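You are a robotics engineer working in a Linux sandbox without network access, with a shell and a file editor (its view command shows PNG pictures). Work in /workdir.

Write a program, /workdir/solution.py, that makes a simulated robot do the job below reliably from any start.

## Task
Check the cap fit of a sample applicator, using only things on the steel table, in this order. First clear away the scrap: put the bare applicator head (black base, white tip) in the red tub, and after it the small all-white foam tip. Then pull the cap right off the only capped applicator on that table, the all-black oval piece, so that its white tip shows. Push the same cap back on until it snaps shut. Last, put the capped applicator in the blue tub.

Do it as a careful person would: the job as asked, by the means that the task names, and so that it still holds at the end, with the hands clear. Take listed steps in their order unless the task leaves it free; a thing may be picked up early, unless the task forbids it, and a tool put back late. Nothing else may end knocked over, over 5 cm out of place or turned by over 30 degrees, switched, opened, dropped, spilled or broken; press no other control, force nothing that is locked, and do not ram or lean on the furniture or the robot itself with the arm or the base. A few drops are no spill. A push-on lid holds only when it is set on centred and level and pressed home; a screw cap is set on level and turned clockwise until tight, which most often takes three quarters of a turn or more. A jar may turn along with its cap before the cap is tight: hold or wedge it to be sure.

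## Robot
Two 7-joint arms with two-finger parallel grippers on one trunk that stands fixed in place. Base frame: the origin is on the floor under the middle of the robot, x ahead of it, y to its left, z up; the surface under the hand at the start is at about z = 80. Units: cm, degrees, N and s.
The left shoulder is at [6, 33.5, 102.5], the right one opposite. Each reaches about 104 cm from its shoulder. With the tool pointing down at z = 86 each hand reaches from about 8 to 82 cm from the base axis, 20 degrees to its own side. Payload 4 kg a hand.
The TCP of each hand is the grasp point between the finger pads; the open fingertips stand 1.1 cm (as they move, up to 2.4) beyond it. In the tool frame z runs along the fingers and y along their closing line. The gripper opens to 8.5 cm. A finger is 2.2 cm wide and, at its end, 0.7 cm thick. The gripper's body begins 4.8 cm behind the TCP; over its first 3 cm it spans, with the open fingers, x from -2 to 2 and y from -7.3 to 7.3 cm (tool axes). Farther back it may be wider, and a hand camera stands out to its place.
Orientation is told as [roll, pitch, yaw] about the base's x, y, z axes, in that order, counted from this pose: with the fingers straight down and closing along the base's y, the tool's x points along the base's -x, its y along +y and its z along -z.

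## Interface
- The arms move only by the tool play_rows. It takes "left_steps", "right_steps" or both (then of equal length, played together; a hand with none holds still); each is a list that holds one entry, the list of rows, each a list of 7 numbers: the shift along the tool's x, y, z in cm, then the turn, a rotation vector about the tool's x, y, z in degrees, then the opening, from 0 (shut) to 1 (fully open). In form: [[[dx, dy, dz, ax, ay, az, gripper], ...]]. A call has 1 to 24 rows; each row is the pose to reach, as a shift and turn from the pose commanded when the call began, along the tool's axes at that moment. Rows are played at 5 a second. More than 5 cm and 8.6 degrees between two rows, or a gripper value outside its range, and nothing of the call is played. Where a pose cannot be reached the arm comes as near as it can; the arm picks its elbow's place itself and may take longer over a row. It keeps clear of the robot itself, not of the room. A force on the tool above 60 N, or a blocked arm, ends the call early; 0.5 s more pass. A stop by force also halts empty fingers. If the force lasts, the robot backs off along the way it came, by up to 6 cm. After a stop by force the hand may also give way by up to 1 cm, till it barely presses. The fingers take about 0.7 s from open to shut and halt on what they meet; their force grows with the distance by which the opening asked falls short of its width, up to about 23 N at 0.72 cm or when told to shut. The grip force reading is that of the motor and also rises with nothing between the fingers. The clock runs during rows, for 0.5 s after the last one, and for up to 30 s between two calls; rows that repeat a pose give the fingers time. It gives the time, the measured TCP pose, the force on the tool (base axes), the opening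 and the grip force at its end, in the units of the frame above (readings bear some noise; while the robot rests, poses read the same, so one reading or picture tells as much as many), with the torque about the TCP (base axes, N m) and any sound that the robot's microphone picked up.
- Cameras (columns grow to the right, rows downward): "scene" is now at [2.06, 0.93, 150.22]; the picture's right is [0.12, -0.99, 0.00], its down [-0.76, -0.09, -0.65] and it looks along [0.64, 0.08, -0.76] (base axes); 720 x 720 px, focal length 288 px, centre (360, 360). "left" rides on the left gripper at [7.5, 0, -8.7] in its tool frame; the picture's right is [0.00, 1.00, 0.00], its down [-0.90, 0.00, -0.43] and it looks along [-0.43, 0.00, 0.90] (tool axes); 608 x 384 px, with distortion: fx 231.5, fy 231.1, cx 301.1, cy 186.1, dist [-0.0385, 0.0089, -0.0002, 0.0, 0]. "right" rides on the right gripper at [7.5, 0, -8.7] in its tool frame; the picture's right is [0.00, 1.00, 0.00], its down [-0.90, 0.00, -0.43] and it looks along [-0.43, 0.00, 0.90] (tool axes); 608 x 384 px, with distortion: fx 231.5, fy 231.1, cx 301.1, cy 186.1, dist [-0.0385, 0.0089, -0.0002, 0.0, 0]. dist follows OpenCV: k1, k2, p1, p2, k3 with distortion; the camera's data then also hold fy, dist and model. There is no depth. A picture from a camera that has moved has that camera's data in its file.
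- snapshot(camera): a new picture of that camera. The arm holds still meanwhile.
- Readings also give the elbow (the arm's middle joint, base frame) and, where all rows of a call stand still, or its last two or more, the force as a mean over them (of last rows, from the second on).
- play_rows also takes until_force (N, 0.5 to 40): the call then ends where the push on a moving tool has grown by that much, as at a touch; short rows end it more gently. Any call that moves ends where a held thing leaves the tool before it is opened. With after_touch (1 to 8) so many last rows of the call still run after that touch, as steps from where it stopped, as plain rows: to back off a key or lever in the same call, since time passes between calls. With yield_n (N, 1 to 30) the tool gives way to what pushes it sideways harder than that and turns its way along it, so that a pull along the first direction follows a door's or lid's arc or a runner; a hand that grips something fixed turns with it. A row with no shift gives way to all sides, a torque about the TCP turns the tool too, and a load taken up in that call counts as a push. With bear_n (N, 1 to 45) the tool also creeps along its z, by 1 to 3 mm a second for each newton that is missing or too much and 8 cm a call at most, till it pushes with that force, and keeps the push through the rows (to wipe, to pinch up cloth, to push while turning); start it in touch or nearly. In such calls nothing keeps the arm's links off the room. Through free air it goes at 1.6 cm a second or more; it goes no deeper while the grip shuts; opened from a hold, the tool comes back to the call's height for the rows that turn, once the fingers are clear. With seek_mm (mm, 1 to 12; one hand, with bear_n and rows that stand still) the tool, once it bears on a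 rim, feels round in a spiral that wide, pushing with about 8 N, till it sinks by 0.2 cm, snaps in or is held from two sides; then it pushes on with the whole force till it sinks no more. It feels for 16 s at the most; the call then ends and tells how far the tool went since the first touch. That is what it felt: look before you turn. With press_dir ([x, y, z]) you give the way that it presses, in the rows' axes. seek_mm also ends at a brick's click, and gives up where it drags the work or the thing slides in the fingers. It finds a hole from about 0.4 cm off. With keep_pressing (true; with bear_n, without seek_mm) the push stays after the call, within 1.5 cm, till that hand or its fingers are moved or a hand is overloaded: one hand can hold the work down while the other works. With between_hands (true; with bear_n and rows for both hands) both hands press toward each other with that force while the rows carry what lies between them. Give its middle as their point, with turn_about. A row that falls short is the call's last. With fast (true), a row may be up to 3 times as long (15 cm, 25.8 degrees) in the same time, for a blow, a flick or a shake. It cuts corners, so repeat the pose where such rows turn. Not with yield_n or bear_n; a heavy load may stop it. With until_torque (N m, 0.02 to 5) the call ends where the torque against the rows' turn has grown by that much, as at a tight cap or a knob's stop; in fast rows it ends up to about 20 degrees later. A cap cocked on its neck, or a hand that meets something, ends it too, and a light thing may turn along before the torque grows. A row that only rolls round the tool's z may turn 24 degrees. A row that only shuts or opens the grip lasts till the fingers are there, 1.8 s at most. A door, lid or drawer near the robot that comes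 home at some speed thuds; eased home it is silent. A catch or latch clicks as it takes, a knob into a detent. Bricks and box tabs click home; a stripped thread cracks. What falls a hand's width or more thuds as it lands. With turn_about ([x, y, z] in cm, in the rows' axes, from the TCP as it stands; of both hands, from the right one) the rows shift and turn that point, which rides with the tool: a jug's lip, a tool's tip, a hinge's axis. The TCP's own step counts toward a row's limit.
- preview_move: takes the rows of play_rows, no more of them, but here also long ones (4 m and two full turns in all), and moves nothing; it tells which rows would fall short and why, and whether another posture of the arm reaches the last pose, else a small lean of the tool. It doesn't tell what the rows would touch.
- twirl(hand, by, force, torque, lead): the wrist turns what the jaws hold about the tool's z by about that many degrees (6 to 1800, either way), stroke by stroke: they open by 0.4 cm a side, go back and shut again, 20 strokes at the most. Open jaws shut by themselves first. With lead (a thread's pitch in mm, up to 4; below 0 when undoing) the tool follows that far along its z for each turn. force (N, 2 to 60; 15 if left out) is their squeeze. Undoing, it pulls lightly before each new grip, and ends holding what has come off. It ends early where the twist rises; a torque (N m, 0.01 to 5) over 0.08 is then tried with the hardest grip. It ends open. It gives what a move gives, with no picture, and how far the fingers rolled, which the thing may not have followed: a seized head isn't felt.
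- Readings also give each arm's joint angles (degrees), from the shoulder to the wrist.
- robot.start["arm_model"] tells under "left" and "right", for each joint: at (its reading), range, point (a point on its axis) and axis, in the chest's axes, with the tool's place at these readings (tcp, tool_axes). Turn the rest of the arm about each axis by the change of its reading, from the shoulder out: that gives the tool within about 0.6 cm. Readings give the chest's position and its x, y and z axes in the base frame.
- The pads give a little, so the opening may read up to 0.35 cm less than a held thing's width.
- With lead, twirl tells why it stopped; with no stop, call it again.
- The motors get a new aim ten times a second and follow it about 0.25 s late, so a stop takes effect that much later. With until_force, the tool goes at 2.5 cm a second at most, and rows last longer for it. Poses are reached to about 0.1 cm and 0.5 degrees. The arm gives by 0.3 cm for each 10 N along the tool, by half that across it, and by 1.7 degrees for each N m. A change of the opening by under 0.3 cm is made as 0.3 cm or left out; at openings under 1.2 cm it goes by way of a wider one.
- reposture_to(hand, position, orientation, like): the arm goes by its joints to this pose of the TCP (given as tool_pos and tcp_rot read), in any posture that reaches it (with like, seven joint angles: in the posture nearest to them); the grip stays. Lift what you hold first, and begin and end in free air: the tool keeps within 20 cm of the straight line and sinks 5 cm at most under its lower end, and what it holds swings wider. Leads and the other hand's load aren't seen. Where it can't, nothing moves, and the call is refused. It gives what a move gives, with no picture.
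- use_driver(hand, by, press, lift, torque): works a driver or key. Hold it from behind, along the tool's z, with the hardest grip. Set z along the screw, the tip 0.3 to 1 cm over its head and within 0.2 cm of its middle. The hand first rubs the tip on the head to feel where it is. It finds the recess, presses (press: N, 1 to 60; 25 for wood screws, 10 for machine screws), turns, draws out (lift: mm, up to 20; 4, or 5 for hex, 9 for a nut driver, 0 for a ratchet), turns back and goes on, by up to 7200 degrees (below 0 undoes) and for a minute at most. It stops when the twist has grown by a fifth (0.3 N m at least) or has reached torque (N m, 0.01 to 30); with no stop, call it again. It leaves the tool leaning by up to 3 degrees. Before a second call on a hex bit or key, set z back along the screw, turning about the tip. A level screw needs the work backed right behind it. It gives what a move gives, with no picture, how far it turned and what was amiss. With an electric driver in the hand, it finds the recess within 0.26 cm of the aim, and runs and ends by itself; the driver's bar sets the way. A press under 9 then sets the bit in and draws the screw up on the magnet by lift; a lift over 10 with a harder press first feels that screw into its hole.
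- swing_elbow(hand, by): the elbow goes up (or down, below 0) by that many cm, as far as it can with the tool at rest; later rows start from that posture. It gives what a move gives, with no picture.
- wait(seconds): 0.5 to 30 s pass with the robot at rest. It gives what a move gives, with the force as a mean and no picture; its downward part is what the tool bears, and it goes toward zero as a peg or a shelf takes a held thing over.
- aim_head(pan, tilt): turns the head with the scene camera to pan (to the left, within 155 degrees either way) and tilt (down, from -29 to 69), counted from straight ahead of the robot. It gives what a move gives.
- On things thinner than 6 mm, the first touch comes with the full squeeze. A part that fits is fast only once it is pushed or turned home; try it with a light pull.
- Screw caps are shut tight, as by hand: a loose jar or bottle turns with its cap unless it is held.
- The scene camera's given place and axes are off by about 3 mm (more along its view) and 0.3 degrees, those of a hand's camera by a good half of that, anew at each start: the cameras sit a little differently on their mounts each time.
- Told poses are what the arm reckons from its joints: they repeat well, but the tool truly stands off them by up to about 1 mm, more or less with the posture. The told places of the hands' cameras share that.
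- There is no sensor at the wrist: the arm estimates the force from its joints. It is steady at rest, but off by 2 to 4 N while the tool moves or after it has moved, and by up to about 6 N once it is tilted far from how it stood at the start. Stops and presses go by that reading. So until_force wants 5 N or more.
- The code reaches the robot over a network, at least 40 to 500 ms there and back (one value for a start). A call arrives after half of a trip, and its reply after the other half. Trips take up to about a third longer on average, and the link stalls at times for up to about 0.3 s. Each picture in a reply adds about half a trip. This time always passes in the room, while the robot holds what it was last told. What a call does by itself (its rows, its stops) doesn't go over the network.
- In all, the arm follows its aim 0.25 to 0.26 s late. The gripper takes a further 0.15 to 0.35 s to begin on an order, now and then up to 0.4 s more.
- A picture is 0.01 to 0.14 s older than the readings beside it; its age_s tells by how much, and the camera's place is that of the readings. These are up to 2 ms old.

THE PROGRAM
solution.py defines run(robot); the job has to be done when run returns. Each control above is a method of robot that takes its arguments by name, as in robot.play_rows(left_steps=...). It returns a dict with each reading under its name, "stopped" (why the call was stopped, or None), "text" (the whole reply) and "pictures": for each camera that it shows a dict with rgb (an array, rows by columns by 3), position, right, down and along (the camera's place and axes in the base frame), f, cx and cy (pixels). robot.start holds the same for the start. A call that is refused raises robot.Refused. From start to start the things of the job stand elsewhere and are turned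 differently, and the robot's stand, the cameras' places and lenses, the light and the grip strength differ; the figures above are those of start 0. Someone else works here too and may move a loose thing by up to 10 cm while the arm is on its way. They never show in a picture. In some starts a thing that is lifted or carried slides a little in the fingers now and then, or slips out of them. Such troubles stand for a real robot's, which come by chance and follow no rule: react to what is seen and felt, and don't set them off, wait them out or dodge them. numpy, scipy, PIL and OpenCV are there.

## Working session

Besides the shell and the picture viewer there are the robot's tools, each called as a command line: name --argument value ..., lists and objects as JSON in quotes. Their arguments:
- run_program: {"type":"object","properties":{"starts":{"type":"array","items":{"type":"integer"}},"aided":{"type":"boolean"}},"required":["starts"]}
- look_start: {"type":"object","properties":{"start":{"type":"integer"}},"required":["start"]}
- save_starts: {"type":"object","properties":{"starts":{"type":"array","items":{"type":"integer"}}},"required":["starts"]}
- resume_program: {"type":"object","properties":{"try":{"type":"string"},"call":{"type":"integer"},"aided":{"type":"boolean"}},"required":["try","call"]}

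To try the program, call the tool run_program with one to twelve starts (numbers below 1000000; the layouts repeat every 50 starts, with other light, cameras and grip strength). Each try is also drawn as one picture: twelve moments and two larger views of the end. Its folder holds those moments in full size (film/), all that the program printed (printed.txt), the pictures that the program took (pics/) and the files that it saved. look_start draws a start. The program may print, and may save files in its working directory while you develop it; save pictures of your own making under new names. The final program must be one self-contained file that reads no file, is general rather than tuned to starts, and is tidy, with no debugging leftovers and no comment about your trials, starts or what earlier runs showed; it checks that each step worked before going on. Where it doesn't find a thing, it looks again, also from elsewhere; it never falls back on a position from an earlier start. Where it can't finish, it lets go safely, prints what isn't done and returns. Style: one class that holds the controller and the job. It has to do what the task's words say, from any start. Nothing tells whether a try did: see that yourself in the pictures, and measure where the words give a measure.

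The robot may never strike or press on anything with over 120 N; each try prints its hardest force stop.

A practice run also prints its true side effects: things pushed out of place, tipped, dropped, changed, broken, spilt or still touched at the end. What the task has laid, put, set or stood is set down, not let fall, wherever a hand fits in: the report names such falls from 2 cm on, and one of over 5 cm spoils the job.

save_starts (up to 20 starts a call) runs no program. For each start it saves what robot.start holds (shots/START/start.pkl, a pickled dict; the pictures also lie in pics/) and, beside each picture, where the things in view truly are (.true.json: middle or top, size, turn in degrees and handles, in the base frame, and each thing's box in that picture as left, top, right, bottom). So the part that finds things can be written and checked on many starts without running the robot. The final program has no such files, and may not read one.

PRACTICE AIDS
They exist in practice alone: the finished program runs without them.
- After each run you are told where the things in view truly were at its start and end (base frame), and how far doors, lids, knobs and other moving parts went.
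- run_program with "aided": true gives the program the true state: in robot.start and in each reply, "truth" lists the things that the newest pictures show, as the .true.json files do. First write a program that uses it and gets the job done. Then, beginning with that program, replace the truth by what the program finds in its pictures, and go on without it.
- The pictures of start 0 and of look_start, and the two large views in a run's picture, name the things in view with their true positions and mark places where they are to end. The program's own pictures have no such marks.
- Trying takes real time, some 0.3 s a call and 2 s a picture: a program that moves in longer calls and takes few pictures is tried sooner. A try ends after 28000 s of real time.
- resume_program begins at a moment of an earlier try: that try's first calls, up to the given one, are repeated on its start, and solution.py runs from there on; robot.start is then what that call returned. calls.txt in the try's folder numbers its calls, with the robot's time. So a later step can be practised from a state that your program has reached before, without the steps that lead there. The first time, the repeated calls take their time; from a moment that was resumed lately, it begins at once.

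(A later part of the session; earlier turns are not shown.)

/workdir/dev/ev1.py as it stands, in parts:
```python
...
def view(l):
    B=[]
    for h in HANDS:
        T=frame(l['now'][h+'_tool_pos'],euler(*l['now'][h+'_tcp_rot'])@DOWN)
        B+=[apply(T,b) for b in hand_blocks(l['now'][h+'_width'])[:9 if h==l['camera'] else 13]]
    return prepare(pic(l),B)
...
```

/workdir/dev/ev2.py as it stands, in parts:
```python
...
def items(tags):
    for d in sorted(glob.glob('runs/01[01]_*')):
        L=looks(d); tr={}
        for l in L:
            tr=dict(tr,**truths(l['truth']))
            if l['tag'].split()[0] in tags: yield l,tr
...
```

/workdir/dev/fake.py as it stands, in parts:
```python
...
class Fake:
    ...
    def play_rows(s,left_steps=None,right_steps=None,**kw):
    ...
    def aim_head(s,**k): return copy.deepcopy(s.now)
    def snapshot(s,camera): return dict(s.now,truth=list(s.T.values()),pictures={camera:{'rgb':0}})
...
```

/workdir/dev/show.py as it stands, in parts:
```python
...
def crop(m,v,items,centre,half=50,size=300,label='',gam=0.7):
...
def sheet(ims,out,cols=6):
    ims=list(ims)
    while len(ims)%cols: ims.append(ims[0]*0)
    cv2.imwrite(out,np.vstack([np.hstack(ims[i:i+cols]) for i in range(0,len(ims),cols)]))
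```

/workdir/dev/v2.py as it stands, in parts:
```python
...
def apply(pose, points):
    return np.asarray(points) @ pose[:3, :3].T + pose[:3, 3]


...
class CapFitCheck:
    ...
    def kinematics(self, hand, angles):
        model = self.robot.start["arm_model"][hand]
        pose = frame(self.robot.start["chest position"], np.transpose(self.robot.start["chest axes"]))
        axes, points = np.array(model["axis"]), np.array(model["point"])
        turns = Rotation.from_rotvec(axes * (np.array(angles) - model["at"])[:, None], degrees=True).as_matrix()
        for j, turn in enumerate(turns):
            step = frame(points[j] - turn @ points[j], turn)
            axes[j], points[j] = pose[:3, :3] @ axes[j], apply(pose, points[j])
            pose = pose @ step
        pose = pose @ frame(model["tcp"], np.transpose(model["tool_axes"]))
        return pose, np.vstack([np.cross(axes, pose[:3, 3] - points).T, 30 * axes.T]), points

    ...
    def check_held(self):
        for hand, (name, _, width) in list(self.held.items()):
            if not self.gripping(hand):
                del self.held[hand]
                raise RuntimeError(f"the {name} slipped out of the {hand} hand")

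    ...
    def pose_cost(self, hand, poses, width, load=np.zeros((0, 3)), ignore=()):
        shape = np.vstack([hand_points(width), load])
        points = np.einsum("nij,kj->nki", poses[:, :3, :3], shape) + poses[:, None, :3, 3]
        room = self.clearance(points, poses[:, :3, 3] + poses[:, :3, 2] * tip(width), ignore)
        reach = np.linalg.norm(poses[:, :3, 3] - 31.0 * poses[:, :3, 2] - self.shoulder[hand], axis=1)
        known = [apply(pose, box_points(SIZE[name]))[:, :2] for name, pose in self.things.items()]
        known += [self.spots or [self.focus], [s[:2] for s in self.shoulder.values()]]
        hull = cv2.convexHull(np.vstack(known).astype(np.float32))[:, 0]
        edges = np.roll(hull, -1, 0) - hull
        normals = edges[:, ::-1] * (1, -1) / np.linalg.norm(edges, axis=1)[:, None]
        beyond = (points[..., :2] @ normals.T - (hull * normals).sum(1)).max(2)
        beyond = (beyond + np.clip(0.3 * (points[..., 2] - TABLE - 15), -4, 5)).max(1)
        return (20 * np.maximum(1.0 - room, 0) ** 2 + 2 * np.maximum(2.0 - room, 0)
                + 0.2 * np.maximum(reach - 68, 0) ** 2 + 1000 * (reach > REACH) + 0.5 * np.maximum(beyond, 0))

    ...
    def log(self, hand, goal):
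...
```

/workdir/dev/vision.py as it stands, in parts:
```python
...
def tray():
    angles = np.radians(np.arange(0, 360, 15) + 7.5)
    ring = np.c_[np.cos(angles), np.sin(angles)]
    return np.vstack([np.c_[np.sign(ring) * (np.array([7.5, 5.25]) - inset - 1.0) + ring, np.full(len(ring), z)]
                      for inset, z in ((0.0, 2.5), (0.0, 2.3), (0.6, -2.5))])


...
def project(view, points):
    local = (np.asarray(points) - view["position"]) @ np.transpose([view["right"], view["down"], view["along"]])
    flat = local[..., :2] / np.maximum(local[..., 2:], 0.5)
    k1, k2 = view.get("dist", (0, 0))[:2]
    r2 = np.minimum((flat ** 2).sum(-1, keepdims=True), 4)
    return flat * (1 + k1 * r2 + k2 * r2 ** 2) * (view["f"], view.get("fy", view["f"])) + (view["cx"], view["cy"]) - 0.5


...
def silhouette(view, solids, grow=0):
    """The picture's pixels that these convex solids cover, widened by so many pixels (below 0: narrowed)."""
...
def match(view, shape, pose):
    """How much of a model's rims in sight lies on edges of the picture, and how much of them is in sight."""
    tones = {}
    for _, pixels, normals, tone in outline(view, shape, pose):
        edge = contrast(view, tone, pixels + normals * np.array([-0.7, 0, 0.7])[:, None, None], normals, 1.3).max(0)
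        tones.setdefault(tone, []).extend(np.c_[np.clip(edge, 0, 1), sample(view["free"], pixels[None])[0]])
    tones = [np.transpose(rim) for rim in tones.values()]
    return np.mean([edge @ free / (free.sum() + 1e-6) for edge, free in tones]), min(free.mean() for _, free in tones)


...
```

```bash
cd /workdir && cat dev/ev2.py dev/show.py dev/fake.py dev/allfake.sh; cat runs/011_start63/trace.txt | tail -40 | cut -c1-330; ls runs/011_start63
```

```text
import sys,time; sys.path.insert(0,'dev')
from ev1 import *
import json
def truths(T):
    out={}
    for t in T:
        if t['name'] in N: out[N[t['name']]]=truepose(t)
        if t['name']=='capped applicator' and 'capped' not in out: out['capped']=frame(t["centre"], euler(0, t["tilt"] - 90, t["yaw"] - 90))@frame((0.3,0,0))
    return out
def items(tags):
    for d in sorted(glob.glob('runs/01[01]_*')):
        L=looks(d); tr={}
        for l in L:
            tr=dict(tr,**truths(l['truth']))
            if l['tag'].split()[0] in tags: yield l,tr
if __name__=='__main__':
  R=[];t0=time.time()
  for l,tr in items(sys.argv[1].split(',')):
    v=view(l); here=truths(l['truth']); w=l['tag'].split()
    focus=1.4*np.array([42,0,0])
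    for n in ('red','blue','head','foam','capped'):
        if w[0] in('hover','near') and n!=w[1]: continue
        c=focus if n in TUBS else (tr['red'][:3,3]+tr['blue'][:3,3])/2
        O=[apply(fit(v,SHAPE[m],tr[m],flat(0.7,5)) if m in here else tr[m],p) for m in tr if (n not in TUBS and m in TUBS) or (n=='foam' and m=='head') for p,_ in SHAPE[m]]
        F=find(v,n,c,80 if n in TUBS else 50,O) if w[0] not in('hover','near') else find(v,n,tr[n][:3,3]+(3,2,0),14,O)
        hit=False
        for k,(s0,seen,p,lk) in enumerate(F):
            s=float(s0*lk[0]*(1 if n in TUBS else lk[1]*min(1,lk[2]+0.2)))
            e=np.linalg.norm(p[:2,3]-tr[n][:2,3]) if n in tr else 99; a=(heading(p[:3,0])-heading(tr[n][:3,0])) if n in tr else 0
            a=abs((a+180)%360-180) if n in('head','foam') else abs((a+90)%180-90)
            other=[m for m in tr if m!=n and m not in TUBS and n not in TUBS and np.linalg.norm(p[:2,3]-tr[m][:2,3])<3]
            ok=e<2.2; hit|=ok
            R.append(dict(n=n,ok=ok,e=e,a=a,s=s,seen=seen,k=k,sur=(s0,*lk),file=l['file'],tag=w[0],px=project(v,p[:3,3]),other=other,p=p[:3,3],pose=p))
        if not hit and n in here and w[0]!='end': 0 and print('MISS',n,l['file'][9:-4],end='; ')
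  print(time.time()-t0); pickle.dump(R,open('/tmp/R_%s.pkl'%sys.argv[1],'wb'))
  for n in ('red','blue','head','foam','capped'):
    T=[r for r in R if r['n']==n and r['ok'] and r['s']>=max(q['s'] for q in R if q['file']==r['file'] and q['n']==n and q['ok']) and (r['tag']!='end' or n in TUBS) and r['seen']>0.4]; F=sorted([r for r in R if r['n']==n and not r['ok'] and r['seen']>0.4],key=lambda r:-r['s'])
    if not T: continue
    print(n,len(T),'low',[(round(r['s'],2),r['file'][14:26].replace('pics/','')) for r in sorted(T,key=lambda r:r['s'])[:3]],'ang',sorted(round(r['a']) for r in T)[-4:],'rank',max(r['k'] for r in T),'sur min',np.min([r['sur'] for r in T],0).round(2))
    for r in [r for r in F if not r['other']][:5]: print('    false %.2f seen %.2f'%(r['s'],r['seen']),np.round(r['sur'],2),r['file'][5:],r['px'].round(),r['p'].round())
    print('    other',[(round(r['s'],2),r['other'][0]) for r in F if r['other']][:6])
import cv2,numpy as np
def crop(m,v,items,centre,half=50,size=300,label='',gam=0.7):
    c=np.round(centre).astype(int); k=size/(2*half)
    M=np.array([[k,0,-k*(c[0]-half)+k/2-0.5],[0,k,-k*(c[1]-half)+k/2-0.5]])
    im=cv2.warpAffine((255*(np.clip(v['rgb'][...,::-1],0,255)*(0.8+0.2*v['free'][...,None])/255.)**gam).astype(np.uint8),M,(size,size),flags=cv2.INTER_CUBIC)
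    for shape,p,col in items:
        for _,px,_,_ in m.outline(v,shape,p):
            for q in px: cv2.circle(im,tuple((M@np.r_[q,1]).round().astype(int).tolist()),1,col,-1)
    for i,t in enumerate(label.split('\n')): cv2.putText(im,t,(3,14+15*i),0,0.45,(0,0,255),1)
    return im
def sheet(ims,out,cols=6):
    ims=list(ims)
    while len(ims)%cols: ims.append(ims[0]*0)
    cv2.imwrite(out,np.vstack([np.hstack(ims[i:i+cols]) for i in range(0,len(ims),cols)]))
"""kinematic stand-in for the robot, to check plans against lamp and bottle"""
import sys,pickle,json,copy,time,importlib.util,io,contextlib,os
import numpy as np
from scipy.spatial.transform import Rotation as Rot
def load(path):
    sp=importlib.util.spec_from_file_location('m',path); m=importlib.util.module_from_spec(sp); sp.loader.exec_module(m); return m
def truth(s):
    T={}
    for c in ('scene','left','right'):
        j=json.load(open(f'/workdir/shots/{s}/pics/000_{c}.true.json'))
        for t in (j if isinstance(j,list) else j['things']): T.setdefault(t['name'],t)
    return T
class Refused(Exception): pass
class Fake:
    Refused=Refused
    def __init__(s,m,n,jig=0,seed=0):
        s.m=m; s.start=pickle.load(open(f'/workdir/shots/{n}/start.pkl','rb')); s.now={k:copy.deepcopy(v) for k,v in s.start.items() if k!='pictures'}
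        s.T=truth(n); h=s.T['applicator head']
        s.room=m.frame((*h['centre'][:2],0),m.euler(yaw=h['yaw']))@m.frame((-57,-9.8,0))
        s.K=m.CapFitCheck(s); s.least={'lamp':99,'bottle':99,'jl':99}; s.where={}; s.rows=0
    def dist(s,hand,pts,pose,w):
        m=s.m; inv=np.linalg.inv(s.room)
        arm=np.vstack([pts[3]+(pts[5]-pts[3])*t for t in np.linspace(0,1,12)]+[pts[5]+(pose[:3,3]-15*pose[:3,2]-pts[5])*t for t in np.linspace(0,1,6)])
        P=np.vstack([arm,m.apply(pose,m.hand_points(w))]); r=np.r_[np.full(len(arm),4.8),np.zeros(len(P)-len(arm))]
        keep=np.r_[np.ones(len(arm),bool),m.hand_points(w)[:,2]>-17.5]
        P=m.apply(inv,P)[keep]; r=r[keep]
        def cyl(c,R,z0,z1):
            a=np.linalg.norm(P[:,:2]-c,axis=1)-R; b=np.maximum(z0-P[:,2],P[:,2]-z1)
            return (np.hypot(np.maximum(a,0),np.maximum(b,0))+np.minimum(np.maximum(a,b),0)-r).min()
        d={'lamp':min(cyl((71.5,32),8.5,105,116),cyl((71.5,32),5,116,126),cyl((91.9,32),8.5,80,82.6),cyl((90,32),2.5,80,120)),
           'bottle':min(cyl((89.6,-10),3.2,80,107),cyl((89.6,-6),3.2,80,107))}
        for k,v in d.items():
            if v<s.least[k]: s.least[k]=v; s.where[k]=(hand,pose[:3,3].round(0).tolist(),s.now[hand+'_tcp_rot'])
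    def play_rows(s,left_steps=None,right_steps=None,**kw):
        m=s.m; hand='left' if left_steps else 'right'; rows=(left_steps or right_steps)[0]
        base=m.frame(s.now[hand+'_tool_pos'],m.euler(*s.now[hand+'_tcp_rot'])@m.DOWN); q=np.array(s.now[hand+'_joint angles'],float)
        prev=np.eye(4); low,high=np.transpose(s.start['arm_model'][hand]['range'])
        for r in rows:
            st=m.frame(r[:3],Rot.from_rotvec(r[3:6],degrees=True).as_matrix()); goal=base@st
            assert np.linalg.norm(st[:3,3]-prev[:3,3])<=5 and np.degrees(Rot.from_matrix(prev[:3,:3].T@st[:3,:3]).magnitude())<=8.6; prev=st
            for _ in range(4):
                pose,J,pts=s.K.kinematics(hand,q)
                e=np.r_[goal[:3,3]-pose[:3,3],30*Rot.from_matrix(goal[:3,:3]@pose[:3,:3].T).as_rotvec()]
                q+=np.degrees(J.T@np.linalg.solve(J@J.T+np.eye(6),e))
            s.least['jl']=min(s.least['jl'],(q-low).min(),(high-q).min())
            s.now[hand+'_tool_pos']=goal[:3,3].round(2).tolist(); s.now[hand+'_tcp_rot']=Rot.from_matrix(goal[:3,:3]@m.DOWN).as_euler('xyz',degrees=True).round(1).tolist()
            s.dist(hand,pts,goal,r[6]*8.5); s.rows+=1
        s.now[hand+'_joint angles']=q.tolist(); w=rows[-1][6]*8.5
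        near=lambda n: np.linalg.norm(np.subtract(s.T[n]['centre'],goal[:3,3]))<4
        shut=getattr(s,'shut',{}); s.shut=shut
        if w<2.05:
            if not shut.get(hand):
                s.now[hand+'_width']=1.8; shut[hand]=True
                for n,(a,b) in {'applicator head':(3.08,4.3),'spare white tip':(1.8,2.45),'black cap':(3.08,5.0)}.items():
                    if near(n) and goal[2,3]<84:
                        s.carry=(hand,n,s.T[n]['yaw']-s.now[hand+'_tcp_rot'][2]); s.now[hand+'_width']=a if abs(np.sin(np.radians(s.carry[2])))>0.7 else b
        else:
            if getattr(s,'carry',None) and s.carry[0]==hand:
                n=s.carry[1]; s.T[n]=dict(s.T[n],centre=[*(goal[:3,3]+1.6*goal[:3,2])[:2],80.9],yaw=s.now[hand+'_tcp_rot'][2]+s.carry[2]); s.carry=None
            s.now[hand+'_width']=w; shut[hand]=False
        s.now[hand+'_grasp_force']=20 if shut[hand] else 0
        s.now['heard']='pop snap'; s.now['stopped']=None
        return copy.deepcopy(s.now)
    def aim_head(s,**k): return copy.deepcopy(s.now)
    def snapshot(s,camera): return dict(s.now,truth=list(s.T.values()),pictures={camera:{'rgb':0}})
if __name__=='__main__':
    m=load(os.path.abspath(sys.argv[1])); os.chdir('/tmp')
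    for n in eval(sys.argv[2]):
        f=Fake(m,n); t=time.time(); out=io.StringIO()
        with contextlib.redirect_stdout(out): m.run(f)
        print(n,f'{time.time()-t:.0f}s rows',f.rows,{k:round(float(v),1) for k,v in f.least.items()},' '.join(l.strip().replace(' cost','') for l in out.getvalue().splitlines()),{k:v for k,v in f.where.items() if f.least[k]<4},flush=True)
cd /workdir; python3 dev/fake.py $1 "range(0,25)" > /tmp/f1.txt 2>&1 & python3 dev/fake.py $1 "range(25,50)" > /tmp/f2.txt 2>&1; wait; cat /tmp/f1.txt /tmp/f2.txt | sed "s/'//g; s/pick //g; s/\.0,/,/g; s/\.0\]/]/g; s/, /,/g" | cut -c1-330
82.3 r [66.95, -11.24, 82.3] [-0.4, 0.0, -89.7] w 4.63 g 0.0 F [-0.5, -1.1, -2.9] q [17, 58, -6, 53, 5, 69, 68] ez 124.7   
84.3 r [66.95, -11.25, 82.35] [-0.4, 0.0, -89.7] w 3.08 g 28.1 F [-0.1, 0.1, -2.5] q [17, 58, -6, 53, 5, 69, 68] ez 124.72   
  look 17 right closed capped
87.0 r [66.98, -11.29, 90.48] [-0.4, 0.0, -89.7] w 3.08 g 27.5 F [-0.3, -2.4, -2.0] q [17, 54, -6, 46, 5, 80, 68] ez 127.09  [capped  in r [1.1, 0.0, 1.4] y0.0 t90] [black c in r [0.3, 0.0, 1.4] y0.0 t90]  
  look 18 right lifted capped
91.3 r [69.32, 5.47, 90.08] [33.3, 39.7, -66.9] w 3.08 g 27.9 F [0.2, 1.0, -3.2] q [-4, 58, -42, 78, -14, 21, 101] ez 125.4  [capped  in r [1.0, -0.0, 1.4] y1.0 t130] [black c in r [0.4, -0.0, 1.4] y1.0 t130]  
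93.1 r [69.21, 5.62, 84.91] [33.3, 39.7, -66.9] w 3.08 g 28.5 F [-0.6, 0.3, -0.3] q [-5, 63, -44, 79, -12, 16, 104] ez 121.8  [capped  in r [1.1, 0.0, 1.4] y1.0 t130] [black c in r [0.3, -0.0, 1.4] y1.0 t130]  
98.9 l [40.04, 45.56, 93.55] [0.0, 0.1, 178.8] w 3.49 g 0.2 F [0.2, 2.0, 0.9] q [-5, 15, 20, 112, -6, 54, 29] ez 143.01  [capped  in r [1.1, -0.0, 1.4] y1.0 t130] [black c in r [0.3, -0.0, 1.4] y1.0 t130]  
103.9 l [42.11, 43.33, 93.7] [-3.3, -1.7, -20.6] w 3.49 g 0.2 F [-0.1, 0.9, 1.4] q [22, 23, 56, 110, -25, 61, -114] ez 141.02  [capped  in r [1.0, -0.0, 1.4] y1.0 t130] [black c in r [0.3, -0.0, 1.4] y1.0 t130]  
107.0 l [64.73, 18.87, 94.89] [-44.9, -24.9, 0.3] w 3.49 g 0.1 F [-1.1, 0.0, 2.2] q [10, 41, 32, 93, -79, 72, -113] ez 134.01  [capped  in r [1.0, -0.0, 1.4] y1.0 t130] [black c in r [0.3, -0.0, 1.4] y1.0 t130]  
109.0 l [67.25, 12.19, 89.23] [-44.8, -25.4, -0.3] w 3.49 g 0.0 F [-0.8, 0.6, 2.6] q [15, 48, 27, 91, -86, 65, -111] ez 130.4  [capped  in r [1.0, -0.0, 1.4] y1.0 t130] [black c in r [0.3, -0.0, 1.4] y1.0 t130]  
  look 19 left standoff
  look 20 right standoff
111.8 l [68.08, 10.11, 87.24] [-44.9, -24.9, -0.2] w 3.49 g 0.0 F [0.0, 0.1, 2.1] q [16, 51, 26, 89, -87, 63, -111] ez 129.0  [capped  in r [1.0, -0.0, 1.4] y1.0 t130] [black c in r [0.3, -0.0, 1.4] y1.0 t130]  
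113.6 l [68.08, 10.18, 87.29] [-44.8, -24.9, 0.4] w 1.83 g 27.5 F [0.6, 1.5, 1.9] q [16, 50, 26, 90, -88, 62, -111] ez 129.09  [capped  in r [1.0, -0.0, 1.4] y1.0 t130] [black c in r [0.3, -0.0, 1.4] y1.0 t130]  
115.7 l [67.62, 11.21, 88.28] [-45.2, -25.0, 0.1] w 1.83 g 27.8 F [-0.6, 0.3, 3.1] q [16, 50, 28, 90, -87, 64, -111] ez 129.61  [capped  in l [0.0, -0.0, 4.1] y1.0 t130] [capped  in r [2.5, 0.0, 1.3] y1.0 t130] [black c in r [0.3, -0.0, 1.4] y1.0 t130] pop 
117.7 l [66.18, 14.4, 91.05] [-44.7, -24.9, 0.4] w 1.83 g 27.6 F [0.3, -0.2, 1.5] q [14, 45, 29, 93, -84, 67, -112] ez 131.78  [capped  in l [0.0, 0.0, 4.0] y1.0 t130] [black c in r [0.3, -0.0, 1.4] y1.0 t130]  
  look 21 left open
  look 22 right open
122.4 l [68.03, 10.3, 87.49] [-44.7, -24.9, 0.4] w 1.83 g 28.2 F [-1.9, 1.9, 0.4] q [16, 50, 26, 90, -88, 62, -112] ez 129.21  [capped  in l [0.0, -0.0, 4.0] y1.0 t130] [capped  in r [1.3, 0.0, 1.4] y1.0 t130] [black c in l [0.1, 0.0, 5.0] y1.0 t130] [black c in r [0.3, -0.0, 1.5] y1.0 t130]  
124.6 l [68.34, 9.84, 87.1] [-44.8, -24.9, 0.4] w 1.83 g 27.9 F [-2.9, 4.3, 5.5] q [17, 51, 26, 89, -88, 62, -112] ez 128.9  [capped  in l [0.1, -0.0, 4.0] y1.0 t130] [capped  in r [1.1, -0.0, 1.4] y1.0 t130] [black c in l [0.0, -0.0, 4.9] y1.0 t130] [black c in r [0.3, 0.0, 1.4] y1.0 t130]  
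126.3 l [68.53, 9.54, 86.87] [-44.8, -25.0, 0.4] w 1.83 g 27.8 F [-7.4, 6.9, 7.8] q [17, 51, 26, 89, -88, 62, -112] ez 128.61  [capped  in l [0.0, -0.0, 4.0] y1.0 t130] [capped  in r [1.2, 0.0, 1.4] y1.0 t130] [black c in l [0.0, 0.0, 4.9] y0.0 t130] [black c in r [0.3, 0.0, 1.5] y0.0 t130]  
127.6 l [68.68, 9.35, 86.67] [-44.9, -25.0, 0.4] w 1.83 g 27.4 F [-7.3, 7.8, 10.1] q [17, 52, 26, 89, -88, 62, -112] ez 128.51  [capped  in l [-0.0, -0.0, 4.0] y1.0 t130] [capped  in r [1.1, 0.1, 1.4] y1.0 t130] [black c in l [0.0, -0.1, 4.8] y0.0 t129] [black c in r [0.3, 0.0, 1.4] y0.0 t129]  
129.0 l [68.77, 9.23, 86.55] [-44.9, -25.1, 0.4] w 1.83 g 27.6 F [-8.7, 8.6, 12.1] q [17, 52, 26, 88, -89, 61, -112] ez 128.29  [capped  in l [-0.0, -0.0, 4.0] y1.0 t130] [capped  in r [1.2, 0.1, 1.5] y1.0 t130] [black c in l [0.0, -0.1, 4.8] y0.0 t129] [black c in r [0.4, 0.0, 1.4] y0.0 t129]  
130.4 l [68.84, 9.09, 86.48] [-44.9, -25.1, 0.4] w 1.83 g 27.8 F [-9.8, 9.4, 12.2] q [17, 52, 26, 88, -89, 61, -112] ez 128.3  [capped  in l [0.1, -0.1, 4.0] y1.0 t130] [capped  in r [1.1, 0.0, 1.4] y1.0 t130] [black c in l [0.1, -0.1, 4.8] y0.0 t129] [black c in r [0.3, -0.0, 1.4] y0.0 t129]  
131.9 l [68.85, 8.48, 85.74] [-44.9, -24.6, 0.4] w 3.51 g 0.0 F [-0.8, -0.4, 1.6] q [17, 53, 25, 88, -89, 61, -112] ez 127.8  [capped  in r [1.0, 0.0, 1.4] y1.0 t130] [black c in r [0.3, 0.0, 1.4] y1.0 t130] snap 
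134.0 l [67.16, 12.29, 89.29] [-44.8, -25.3, 0.6] w 3.51 g 0.1 F [0.8, -0.3, 2.1] q [15, 48, 28, 92, -86, 64, -111] ez 130.7  [capped  in r [1.0, 0.0, 1.4] y1.0 t130] [black c in r [0.3, -0.0, 1.4] y1.0 t130]  
  look 23 right pushed
136.7 l [64.47, 18.58, 95.02] [-44.8, -24.8, 0.3] w 3.51 g 0.0 F [-1.3, -1.7, 3.1] q [10, 40, 30, 94, -78, 71, -113] ez 134.31  [capped  in r [1.0, 0.0, 1.4] y1.0 t130] [black c in r [0.3, -0.0, 1.4] y1.0 t130]  
139.8 l [39.97, 45.52, 107.11] [-0.4, -0.1, 0.0] w 3.51 g 0.0 F [0.3, -0.7, 0.0] q [29, 10, 60, 95, -9, 80, -148] ez 143.8  [capped  in r [1.0, 0.0, 1.4] y1.0 t130] [black c in r [0.3, -0.0, 1.4] y1.0 t130]  
141.2 r [69.24, 5.51, 89.94] [33.1, 39.7, -66.7] w 3.08 g 28.3 F [-1.9, 1.9, -2.1] q [-4, 58, -43, 78, -13, 21, 101] ez 125.09  [capped  in r [1.1, -0.0, 1.4] y1.0 t130] [black c in r [0.3, -0.1, 1.4] y1.0 t130]  
147.7 r [81.67, -13.8, 90.55] [0.0, 20.0, 179.8] w 3.08 g 27.9 F [-2.2, 0.4, -0.6] q [25, 62, 32, 37, -26, 66, -7] ez 122.21  [capped  in r [1.0, -0.0, 1.4] y-90.0 t110] [black c in r [0.4, -0.0, 1.5] y-90.0 t110]  
  look 24 right over blue
149.7 r [83.8, -13.71, 89.96] [-0.1, 20.0, 179.9] w 3.08 g 28.3 F [0.6, -1.3, -0.9] q [22, 67, 32, 26, -26, 71, -9] ez 118.8  [capped  in r [1.1, -0.0, 1.4] y-90.0 t110] [black c in r [0.3, -0.0, 1.5] y-90.0 t110]  
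152.8 r [83.86, -13.63, 84.31] [0.0, 20.0, 179.9] w 3.08 g 27.9 F [-2.5, -1.8, -2.0] q [23, 69, 31, 32, -26, 63, -8] ez 117.41  [capped  in r [1.0, -0.0, 1.4] y-90.0 t110] [black c in r [0.4, -0.0, 1.4] y-90.0 t110]  
154.4 r [83.88, -13.68, 84.36] [0.0, 20.0, 179.9] w 3.88 g 0.1 F [-2.4, -2.1, -1.8] q [23, 69, 31, 32, -26, 63, -8] ez 117.52   
156.1 r [81.62, -13.71, 90.49] [0.0, 20.0, 179.9] w 3.88 g 0.1 F [0.6, 0.2, -1.4] q [25, 62, 33, 37, -27, 66, -7] ez 122.0   
  look 25 right done capped
160.8 r [40.5, -44.38, 107.07] [-0.3, 0.3, -179.8] w 3.88 g 0.0 F [-0.6, -1.5, -1.0] q [15, 8, 40, 95, -6, 79, 25] ez 144.1   
  look 26 scene end
calls.txt
film
film.png
log.pkl
pics
printed.txt
solution.py
trace.txt
```

View /workdir/start0/pics/000_scene.png

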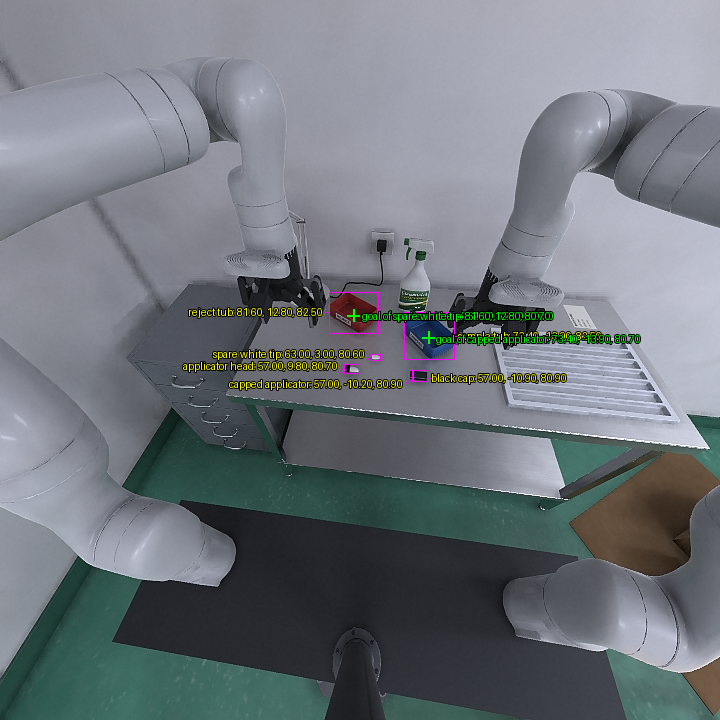

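```bash
cd /workdir && export OMP_NUM_THREADS=1 && cat > /tmp/t1.py <<'E'
import sys; sys.path.insert(0,'dev')
from ev2 import *; from show import *; import vision
ims=[]
for l,tr in items(['done']):
    n=l['tag'].split()[1]; tub='blue' if n=='capped' else 'red'
    v=view(l); T=tr[n]
    S=SHAPE[n]; out=[]
    tm=(silhouette(v,[apply(tr[tub],tray()[:24])],-3)>0)&(v['free']>0)&(v[tub]>1.3)
    for pts,tone in (S[0],S[-1]):
        m=(silhouette(v,[apply(T,pts)],-2)>0)&(v['free']>0)
        if m.sum()>3: out.append((tone[0],np.median(v['rgb'][m],0).round().astype(int).tolist(),round(float(np.median(v[tub][m])),1)))
    if len(ims)%3==int(len(ims)/3)%3: print(l['file'][9:16],n,out,'tub',np.median(v['rgb'][tm],0).round().astype(int).tolist(),np.percentile(v[tub][tm],[2,50]).round(1))
    ims.append(crop(vision,v,[],project(v,T[:3,3]),70,150,l['file'][14:16],1))
sheet(ims,'view/a.png',12)
E
python3 /tmp/t1.py
```

```text
start1/ head [('d', [31, 24, 25], 0.2), ('w', [201, 196, 192], 0.1)] tub [100, 33, 31] [2.2 3.4]
start13 foam [('w', [154, 149, 150], 0.1), ('w', [154, 149, 150], 0.1)] tub [86, 31, 30] [1.7 3.5]
start16 capped [('d', [22, 25, 28], 0.3), ('d', [22, 25, 28], 0.3)] tub [21, 38, 64] [1.6 2.4]
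start17 head [('d', [42, 37, 40], 0.0), ('w', [206, 200, 200], 0.1)] tub [100, 38, 37] [2.3 3.2]
start20 foam [('w', [163, 156, 151], 0.1), ('w', [163, 156, 151], 0.1)] tub [83, 28, 26] [2.  3.2]
start28 capped [('d', [30, 29, 28], -0.3), ('d', [30, 29, 28], -0.3)] tub [42, 62, 93] [1.4 1.8]
start28 capped [('d', [31, 32, 35], 0.2), ('d', [31, 32, 35], 0.2)] tub [31, 48, 70] [1.4 2.1]
start46 head [('d', [27, 23, 24], 0.1), ('w', [156, 150, 150], 0.1)] tub [100, 35, 33] [2.3 3.4]
start48 foam [('w', [162, 165, 166], -0.1), ('w', [162, 165, 166], -0.1)] tub [97, 38, 37] [1.8 3.3]
start48 capped [('d', [37, 42, 48], 0.6), ('d', [37, 42, 48], 0.6)] tub [42, 74, 123] [1.6 2.3]
start8/ head [('d', [31, 27, 28], 0.1), ('w', [168, 161, 158], 0.2)] tub [88, 30, 29] [2.2 3.2]
start9/ foam [('w', [96, 93, 92], 0.1), ('w', [96, 93, 92], 0.1)] tub [84, 29, 28] [1.7 3.5]
start9/ capped [('d', [28, 30, 34], 0.5), ('d', [28, 30, 34], 0.5)] tub [26, 49, 84] [1.6 2.4]
start53 foam [('w', [98, 91, 93], 0.2), ('w', [98, 91, 93], 0.2)] tub [55, 19, 20] [2.1 3.3]
start54 capped [('d', [23, 23, 27], 0.4), ('d', [23, 23, 27], 0.4)] tub [22, 39, 66] [1.8 2.5]
start55 head [('d', [29, 25, 27], -0.1), ('w', [160, 154, 149], 0.1)] tub [90, 29, 27] [2.2 3.5]
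start57 foam [('w', [169, 151, 134], 0.5), ('w', [169, 151, 134], 0.5)] tub [104, 32, 27] [1.9 3.5]
start60 capped [('d', [25, 26, 29], 0.3), ('d', [25, 26, 29], 0.3)] tub [28, 44, 71] [1.6 2.2]
start61 head [('d', [22, 19, 19], 0.2), ('w', [128, 118, 112], 0.3)] tub [61, 21, 19] [2.1 3.3]
start62 foam [('w', [196, 198, 211], -0.3), ('w', [196, 198, 211], -0.3)] tub [100, 44, 47] [1.5 2.7]
start63 capped [('d', [26, 25, 27], 0.2), ('d', [26, 25, 27], 0.2)] tub [25, 41, 68] [1.6 2.3]
start64 head [('d', [32, 26, 26], 0.1), ('w', [98, 89, 86], 0.3)] tub [82, 29, 27] [2.  3.4]
start65 foam [('w', [137, 129, 125], 0.2), ('w', [137, 129, 125], 0.2)] tub [84, 29, 27] [2.  3.2]
start98 capped [('d', [25, 27, 30], 0.4), ('d', [25, 27, 30], 0.4)] tub [29, 50, 81] [1.6 2.2]
```

View /workdir/view/a.png

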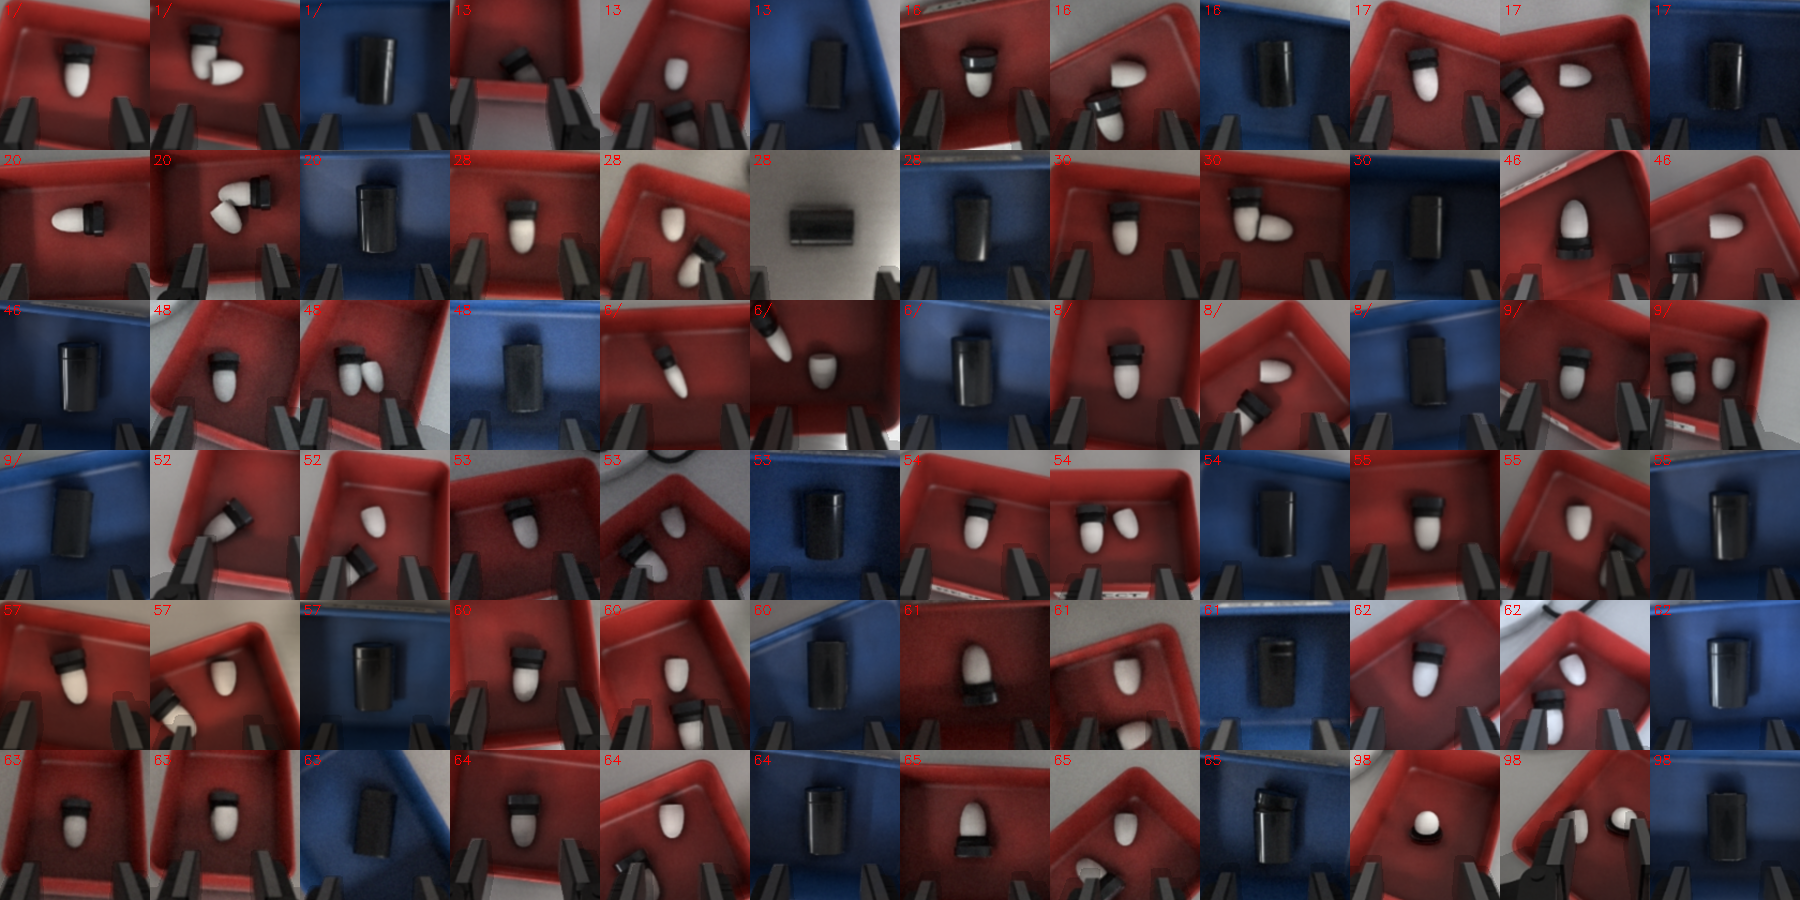

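```bash
cd /workdir && cat > dev/core.py <<'E'
"""Checks the cap fit of a sample applicator with a two-armed robot.

Poses are 4 x 4 matrices in the base frame, in cm. A part's x runs from its base to its tip, its y along the wide
and its z along the narrow side of its oval section. "head" and "foam" are the scrap; "capped" is the applicator,
which comes apart into "body" and "cap"; "red" and "blue" are the tubs.
"""
import itertools

import cv2
import numpy as np
from scipy.spatial.transform import Rotation

HANDS = ("left", "right")
TUBS = ("red", "blue")
TABLE = 80.0
TUB_FLOOR = 0.4
CARRY = 10.5  # height of the TCP over the table between places
REACH = 72.8  # from the shoulder to the wrist
WRIST = 31.0  # from the wrist to the TCP
PINCH = 0.58  # how far the left fingers reach over the body's base
DOWN = np.diag([-1.0, 1.0, -1.0])


# Geometry

def frame(place=(0, 0, 0), axes=np.eye(3)):
    pose = np.eye(4)
    pose[:3, :3], pose[:3, 3] = axes, place
    return pose


def euler(roll=0.0, pitch=0.0, yaw=0.0):
    return Rotation.from_euler("xyz", [roll, pitch, yaw], degrees=True).as_matrix()


def apply(pose, points):
    return np.asarray(points) @ pose[:3, :3].T + pose[:3, 3]


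def nudge(pose, step):
    """The pose after a shift and a turn (rotation vector) about its own origin, both along the base's axes."""
    return frame(pose[:3, 3] + step[:3], Rotation.from_rotvec(step[3:]).as_matrix() @ pose[:3, :3])


def spun(pose, degrees):
    return nudge(pose, np.radians([0, 0, 0, 0, 0, degrees]))


def heading(vector):
    return np.degrees(np.arctan2(vector[1], vector[0]))


def distance(a, b):
    return np.linalg.norm(a[:3, 3] - b[:3, 3])


def angle(a, b):
    return np.degrees(Rotation.from_matrix(a[:3, :3].T @ b[:3, :3]).magnitude())


def above(pose, height=CARRY):
    """The tool's pose drawn back along its fingers to that height over the table."""
    return pose @ frame((0, 0, (TABLE + height - pose[2, 3]) / pose[2, 2]))


def line(start, goal, step=4.0, wind=0.0):
    """Poses on the straight way to the goal; wind adds a full turn about the vertical."""
    a, b = (Rotation.from_matrix(pose[:3, :3] @ DOWN).as_euler("xyz", degrees=True) for pose in (start, goal))
    turn = (b - a + 180) % 360 - 180 + (0, 0, wind)
    shift = goal[:3, 3] - start[:3, 3]
    count = int(np.ceil(max(np.linalg.norm(shift) / step, np.abs(turn).sum() / 8.4, 1e-6)))
    return [frame(start[:3, 3] + shift * t, euler(*(a + turn * t)) @ DOWN) for t in np.arange(1, count + 1) / count]


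# Models: each is a list of convex solids with their tones

def oval(*sections):
    """A solid along x from its oval sections, each given as (x, width, height)."""
    angles = np.radians(np.arange(0, 360, 10))
    return np.array([(x, w / 2 * np.cos(a), h / 2 * np.sin(a)) for x, w, h in sections for a in angles])


def bullet(start):
    steps = np.array([0, 0.3, 0.5, 0.65, 0.8, 0.9, 0.96, 0.995])
    return oval(*[(start + 2.8 * t, 2.1 * s, 1.2 * s) for t, s in zip(steps, np.sqrt(1 - steps ** 3))])


def tub_ring(height, inset):
    angles = np.radians(np.arange(7.5, 360, 15))
    ring = np.c_[np.cos(angles), np.sin(angles)]
    return np.c_[np.sign(ring) * (6.5 - inset, 4.25 - inset) + ring, np.full(len(ring), height)]


def tip(width):
    """How far the fingertips stand beyond the TCP at this opening."""
    return 0.93 * np.sqrt(5.715 ** 2 - (width / 2 - 0.49) ** 2) - 2.91


def pads(width):
    corner = np.radians(np.arange(0, 91, 22.5))
    side = np.r_[0.55 * np.c_[1 + np.cos(corner), np.sin(corner) - 1], [[1.1, -3.7]]] + (0, tip(width))
    pad = np.array([(a * x, width / 2 + t, z) for x, z in side for a in (1, -1) for t in (0, 0.65)])
    return [(pad, "dark"), (pad * (1, -1, 1), "dark")]


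def hand_blocks(width):
    """The hand in its tool frame: four blocks for each finger, then palm, body, camera, mount and wrist."""
    def block(z0, z1, x, y0, y1):
        return np.array([(a, b, z) for z, y in ((z0, y0), (z1, y1)) for a in x for b in y])

    h, t = width / 2, tip(width)
    finger = [block(t, t - 3.75, (-1.1, 1.1), (h, h + 0.7), (h, h + 0.7)),
              block(t - 0.4, t - 3.3, (-0.75, 0.75), (h + 0.7, h + 1.4), (h + 0.7, h + 1.4)),
              block(t - 3.3, t - 4.6, (-1.35, 1.35), (h, h + 1.5), (h, h + 3.1)),
              block(t - 4.6, -8.0, (-1.9, 1.9), (h, h + 3.1), (0.5, 6.9))]
    return finger + [b * (1, -1, 1) for b in finger] + [
        block(-4.8, -8.0, (-2.0, 2.0), (-3.0, 3.0), (-3.8, 3.8)),
        block(-8.0, -14.0, (-5.5, 3.8), (-3.8, 3.8), (-3.8, 3.8)),
        block(-8.0, -12.0, (3.8, 10.2), (-1.8, 1.8), (-1.8, 1.8)),
        block(-13.0, -17.0, (-4.6, 8.0), (-4.6, 4.6), (-4.6, 4.6)),
        block(-17.0, -33.0, (-4.6, 4.6), (-4.6, 4.6), (-4.6, 4.6))]


def hand_points(width):
    return np.vstack([b[:4] + (b[4:] - b[:4]) * t for t in (0, 0.33, 0.67, 1) for b in hand_blocks(width)])


BARE = [(oval((-2.2, 3.1, 1.8), (-1.4, 3.1, 1.8)), "dark"),
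        (oval((-1.4, 2.7, 1.45), (-0.8, 2.7, 1.45), (-0.6, 2.5, 1.3)), "dark"), (bullet(-0.6), "white")]
TRAY = np.vstack([tub_ring(2.5, 0), tub_ring(2.3, 0), tub_ring(-2.5, 0.6)])
SHAPE = {"head": BARE, "body": BARE, "foam": [(bullet(-1.4), "white")],
         "capped": [(oval((-2.5, 3.1, 1.8), (2.5, 3.1, 1.8)), "dark")],
         "cap": [(oval((-2.1, 3.1, 1.8), (2.1, 3.1, 1.8)), "dark")],
         "red": [(TRAY, "red")], "blue": [(TRAY, "blue")]}
POINTS = {name: np.vstack([points for points, _ in shape]) for name, shape in SHAPE.items()}
SIZE = {name: np.ptp(points, axis=0) for name, points in POINTS.items()}
CORNERS = {name: np.array(list(itertools.product((-0.5, 0.5), repeat=3))) * size for name, size in SIZE.items()}
SLANT = {"head": 9, "body": 9, "foam": 6}  # the pitch of a pointed part that lies on its side


def stances(name):
    """The ways a thing rests on a level at height 0: lying, standing, on edge."""
    slant = SLANT.get(name, 0)
    turns = (euler(0, slant), euler(0, -90), euler(90, 1.6 * slant))
    return [frame((0, 0, -(POINTS[name] @ axes[2]).min()), axes) for axes in turns]


# Pictures

def project(view, points):
    local = (np.asarray(points) - view["position"]) @ np.transpose([view["right"], view["down"], view["along"]])
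    flat = local[..., :2] / np.maximum(local[..., 2:], 0.5)
    k1, k2 = view.get("dist", (0, 0))[:2]
    r2 = np.minimum((flat ** 2).sum(-1, keepdims=True), 4)
    return flat * (1 + k1 * r2 + k2 * r2 ** 2) * (view["f"], view.get("fy", view["f"])) + (view["cx"], view["cy"]) - 0.5


def sample(image, pixels):
    values = cv2.remap(image, np.float32(pixels).reshape(-1, pixels.shape[-2], 2), None, cv2.INTER_LINEAR)
    return values.reshape(pixels.shape[:-1] + image.shape[2:])


def silhouette(view, solids, grow=0):
    """The pixels that these convex solids cover, widened by so many pixels (below 0: narrowed)."""
    mask = np.zeros(view["rgb"].shape[:2], np.uint8)
    for points in solids:
        if ((points - view["position"]) @ view["along"]).max() > 1:
            cv2.fillConvexPoly(mask, cv2.convexHull((4 * project(view, points)).round().astype(np.int32)), 1, shift=2)
    disc = cv2.getStructuringElement(cv2.MORPH_ELLIPSE, (2 * round(abs(grow)) + 1,) * 2)
    return (cv2.dilate if grow > 0 else cv2.erode)(mask, disc)


def prepare(picture, free):
    """A view: the picture with a map for each tone, and with the mask of the pixels that may be used."""
    rgb = cv2.GaussianBlur(picture["rgb"].astype(np.float32), (0, 0), 0.6)
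    r, g, b = np.moveaxis(rgb, 2, 0)
    free = np.float32(np.pad(free[2:-2, 2:-2], 2))
    level = cv2.blur(rgb.max(2) * (free + 0.01), (31, 31)) / cv2.blur(free + 0.01, (31, 31)) + 15
    slope = np.hypot(*np.gradient(cv2.GaussianBlur(rgb.mean(2), (0, 0), 1.0))) / level
    return dict(picture, rgb=rgb, free=free, slope=slope, dark=-5 * rgb.max(2) / level, white=11 * rgb.min(2) / level,
                red=8 * (r - np.maximum(g, b)) / (r + g + 15), blue=11 * (b - np.maximum(g, r)) / (b + g + 15))


def without(view, solids):
    return dict(view, free=view["free"] * (1 - silhouette(view, solids, 3)))


def into_tub(view, tub, pose):
    """The view through a tub's opening, with the tub's colour painted over in plain grey."""
    free = view["free"] * silhouette(view, [apply(pose, tub_ring(2.5, 0.2))])
    grey = 0.8 * (view["rgb"].max(2) * free).sum() / (free.sum() + 1)
    paint = np.maximum(np.clip(view[tub] / 0.7 - 1, 0, 1), 1 - free)[..., None]
    return prepare(dict(view, rgb=view["rgb"] * (1 - paint) + grey * paint), free)


def outline(view, shape, pose):
    """Points on a model's visible rims: (places on the model, pixels, outward normals, tone) for each solid."""
    eye = apply(np.linalg.inv(pose), view["position"])[0]
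    hulls = []
    for points, tone in shape:
        pixels = project(view, apply(pose, points))
        order = cv2.convexHull(pixels.astype(np.float32), returnPoints=False)[:, 0]
        ring = np.c_[points, pixels][np.r_[order, order[0]]]
        edges = np.diff(ring[:, 3:], axis=0)
        lengths = np.linalg.norm(edges, axis=1) + 1e-9
        depth = abs(np.clip(eye, points[:, 0].min(), points[:, 0].max()) - eye)
        hulls.append((ring, edges[:, ::-1] * (1, -1) / lengths[:, None], np.r_[0, np.cumsum(lengths)], tone, depth))
    rims = []
    for ring, normals, run, tone, depth in hulls:
        at = np.linspace(0, run[-1], int(np.clip(run[-1] / 2.5, 20, 90)), endpoint=False)
        rim = np.transpose([np.interp(at, run, column) for column in ring.T])
        rim = np.c_[rim, normals[np.searchsorted(run, at, "right") - 1]]
        for other, sides, _, other_tone, other_depth in hulls:
            if other is not ring and (other_depth < depth or other_tone == tone):
                outside = (rim[:, 3:5] @ sides.T - (other[:-1, 3:] * sides).sum(1)).max(1)
                rim = rim[outside > (0.7 if other_depth < depth else -0.3)]
        if len(rim):
            rims.append((rim[:, :3], rim[:, 3:5], rim[:, 5:], tone))
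    return rims


def contrast(view, tone, pixels, normals, spread):
    drop = sample(view[tone], pixels - spread * normals) - sample(view[tone], pixels + spread * normals)
    return np.maximum(drop, -0.6 * drop if tone == "white" else 0.3 * drop)


def freedoms(shifts, turns=(0, 0, 0), axes=np.eye(3)):
    """Steps for nudge, one for each of the axes' shifts (cm) and turns (degrees) that is uncertain by so much."""
    sizes = np.r_[shifts, np.radians(turns)]
    return (np.kron(np.eye(2), axes.T) * sizes[:, None])[sizes > 0]


def fit(view, shape, start, steps, rounds=7):
    """Moves a model within its freedoms till its rims lie on the picture's edges."""
    mean, scatter = np.zeros(len(steps)), np.eye(len(steps))
    for draw in np.random.default_rng(0).standard_normal((rounds, 300, len(steps))):
        pose = nudge(start, mean @ steps)
        tries = draw @ np.linalg.cholesky(scatter).T
        merit = -0.3 * ((mean + tries) ** 2).sum(1)
        for points, _, normals, tone in outline(view, shape, pose):
            pixels = project(view, apply(pose, points))
            slopes = [100 * (project(view, apply(nudge(pose, step / 100), points)) - pixels) for step in steps]
            shifts = np.tensordot(tries, slopes, 1)
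            edge = contrast(view, tone, pixels + shifts, normals, 1 + 0.4 * (shifts * normals).sum(-1).std())
            merit += (edge / (1 + np.abs(edge)) * sample(view["free"], pixels + shifts)).sum(1)
        best = tries[np.argsort(-merit)[:20]]
        mean, scatter = mean + best.mean(0), np.cov(best.T) + 0.1 * scatter
    return nudge(start, mean @ steps)


def match(view, shape, pose):
    """How much of a model's rims in sight lies on edges of the picture, and how much of them is in sight."""
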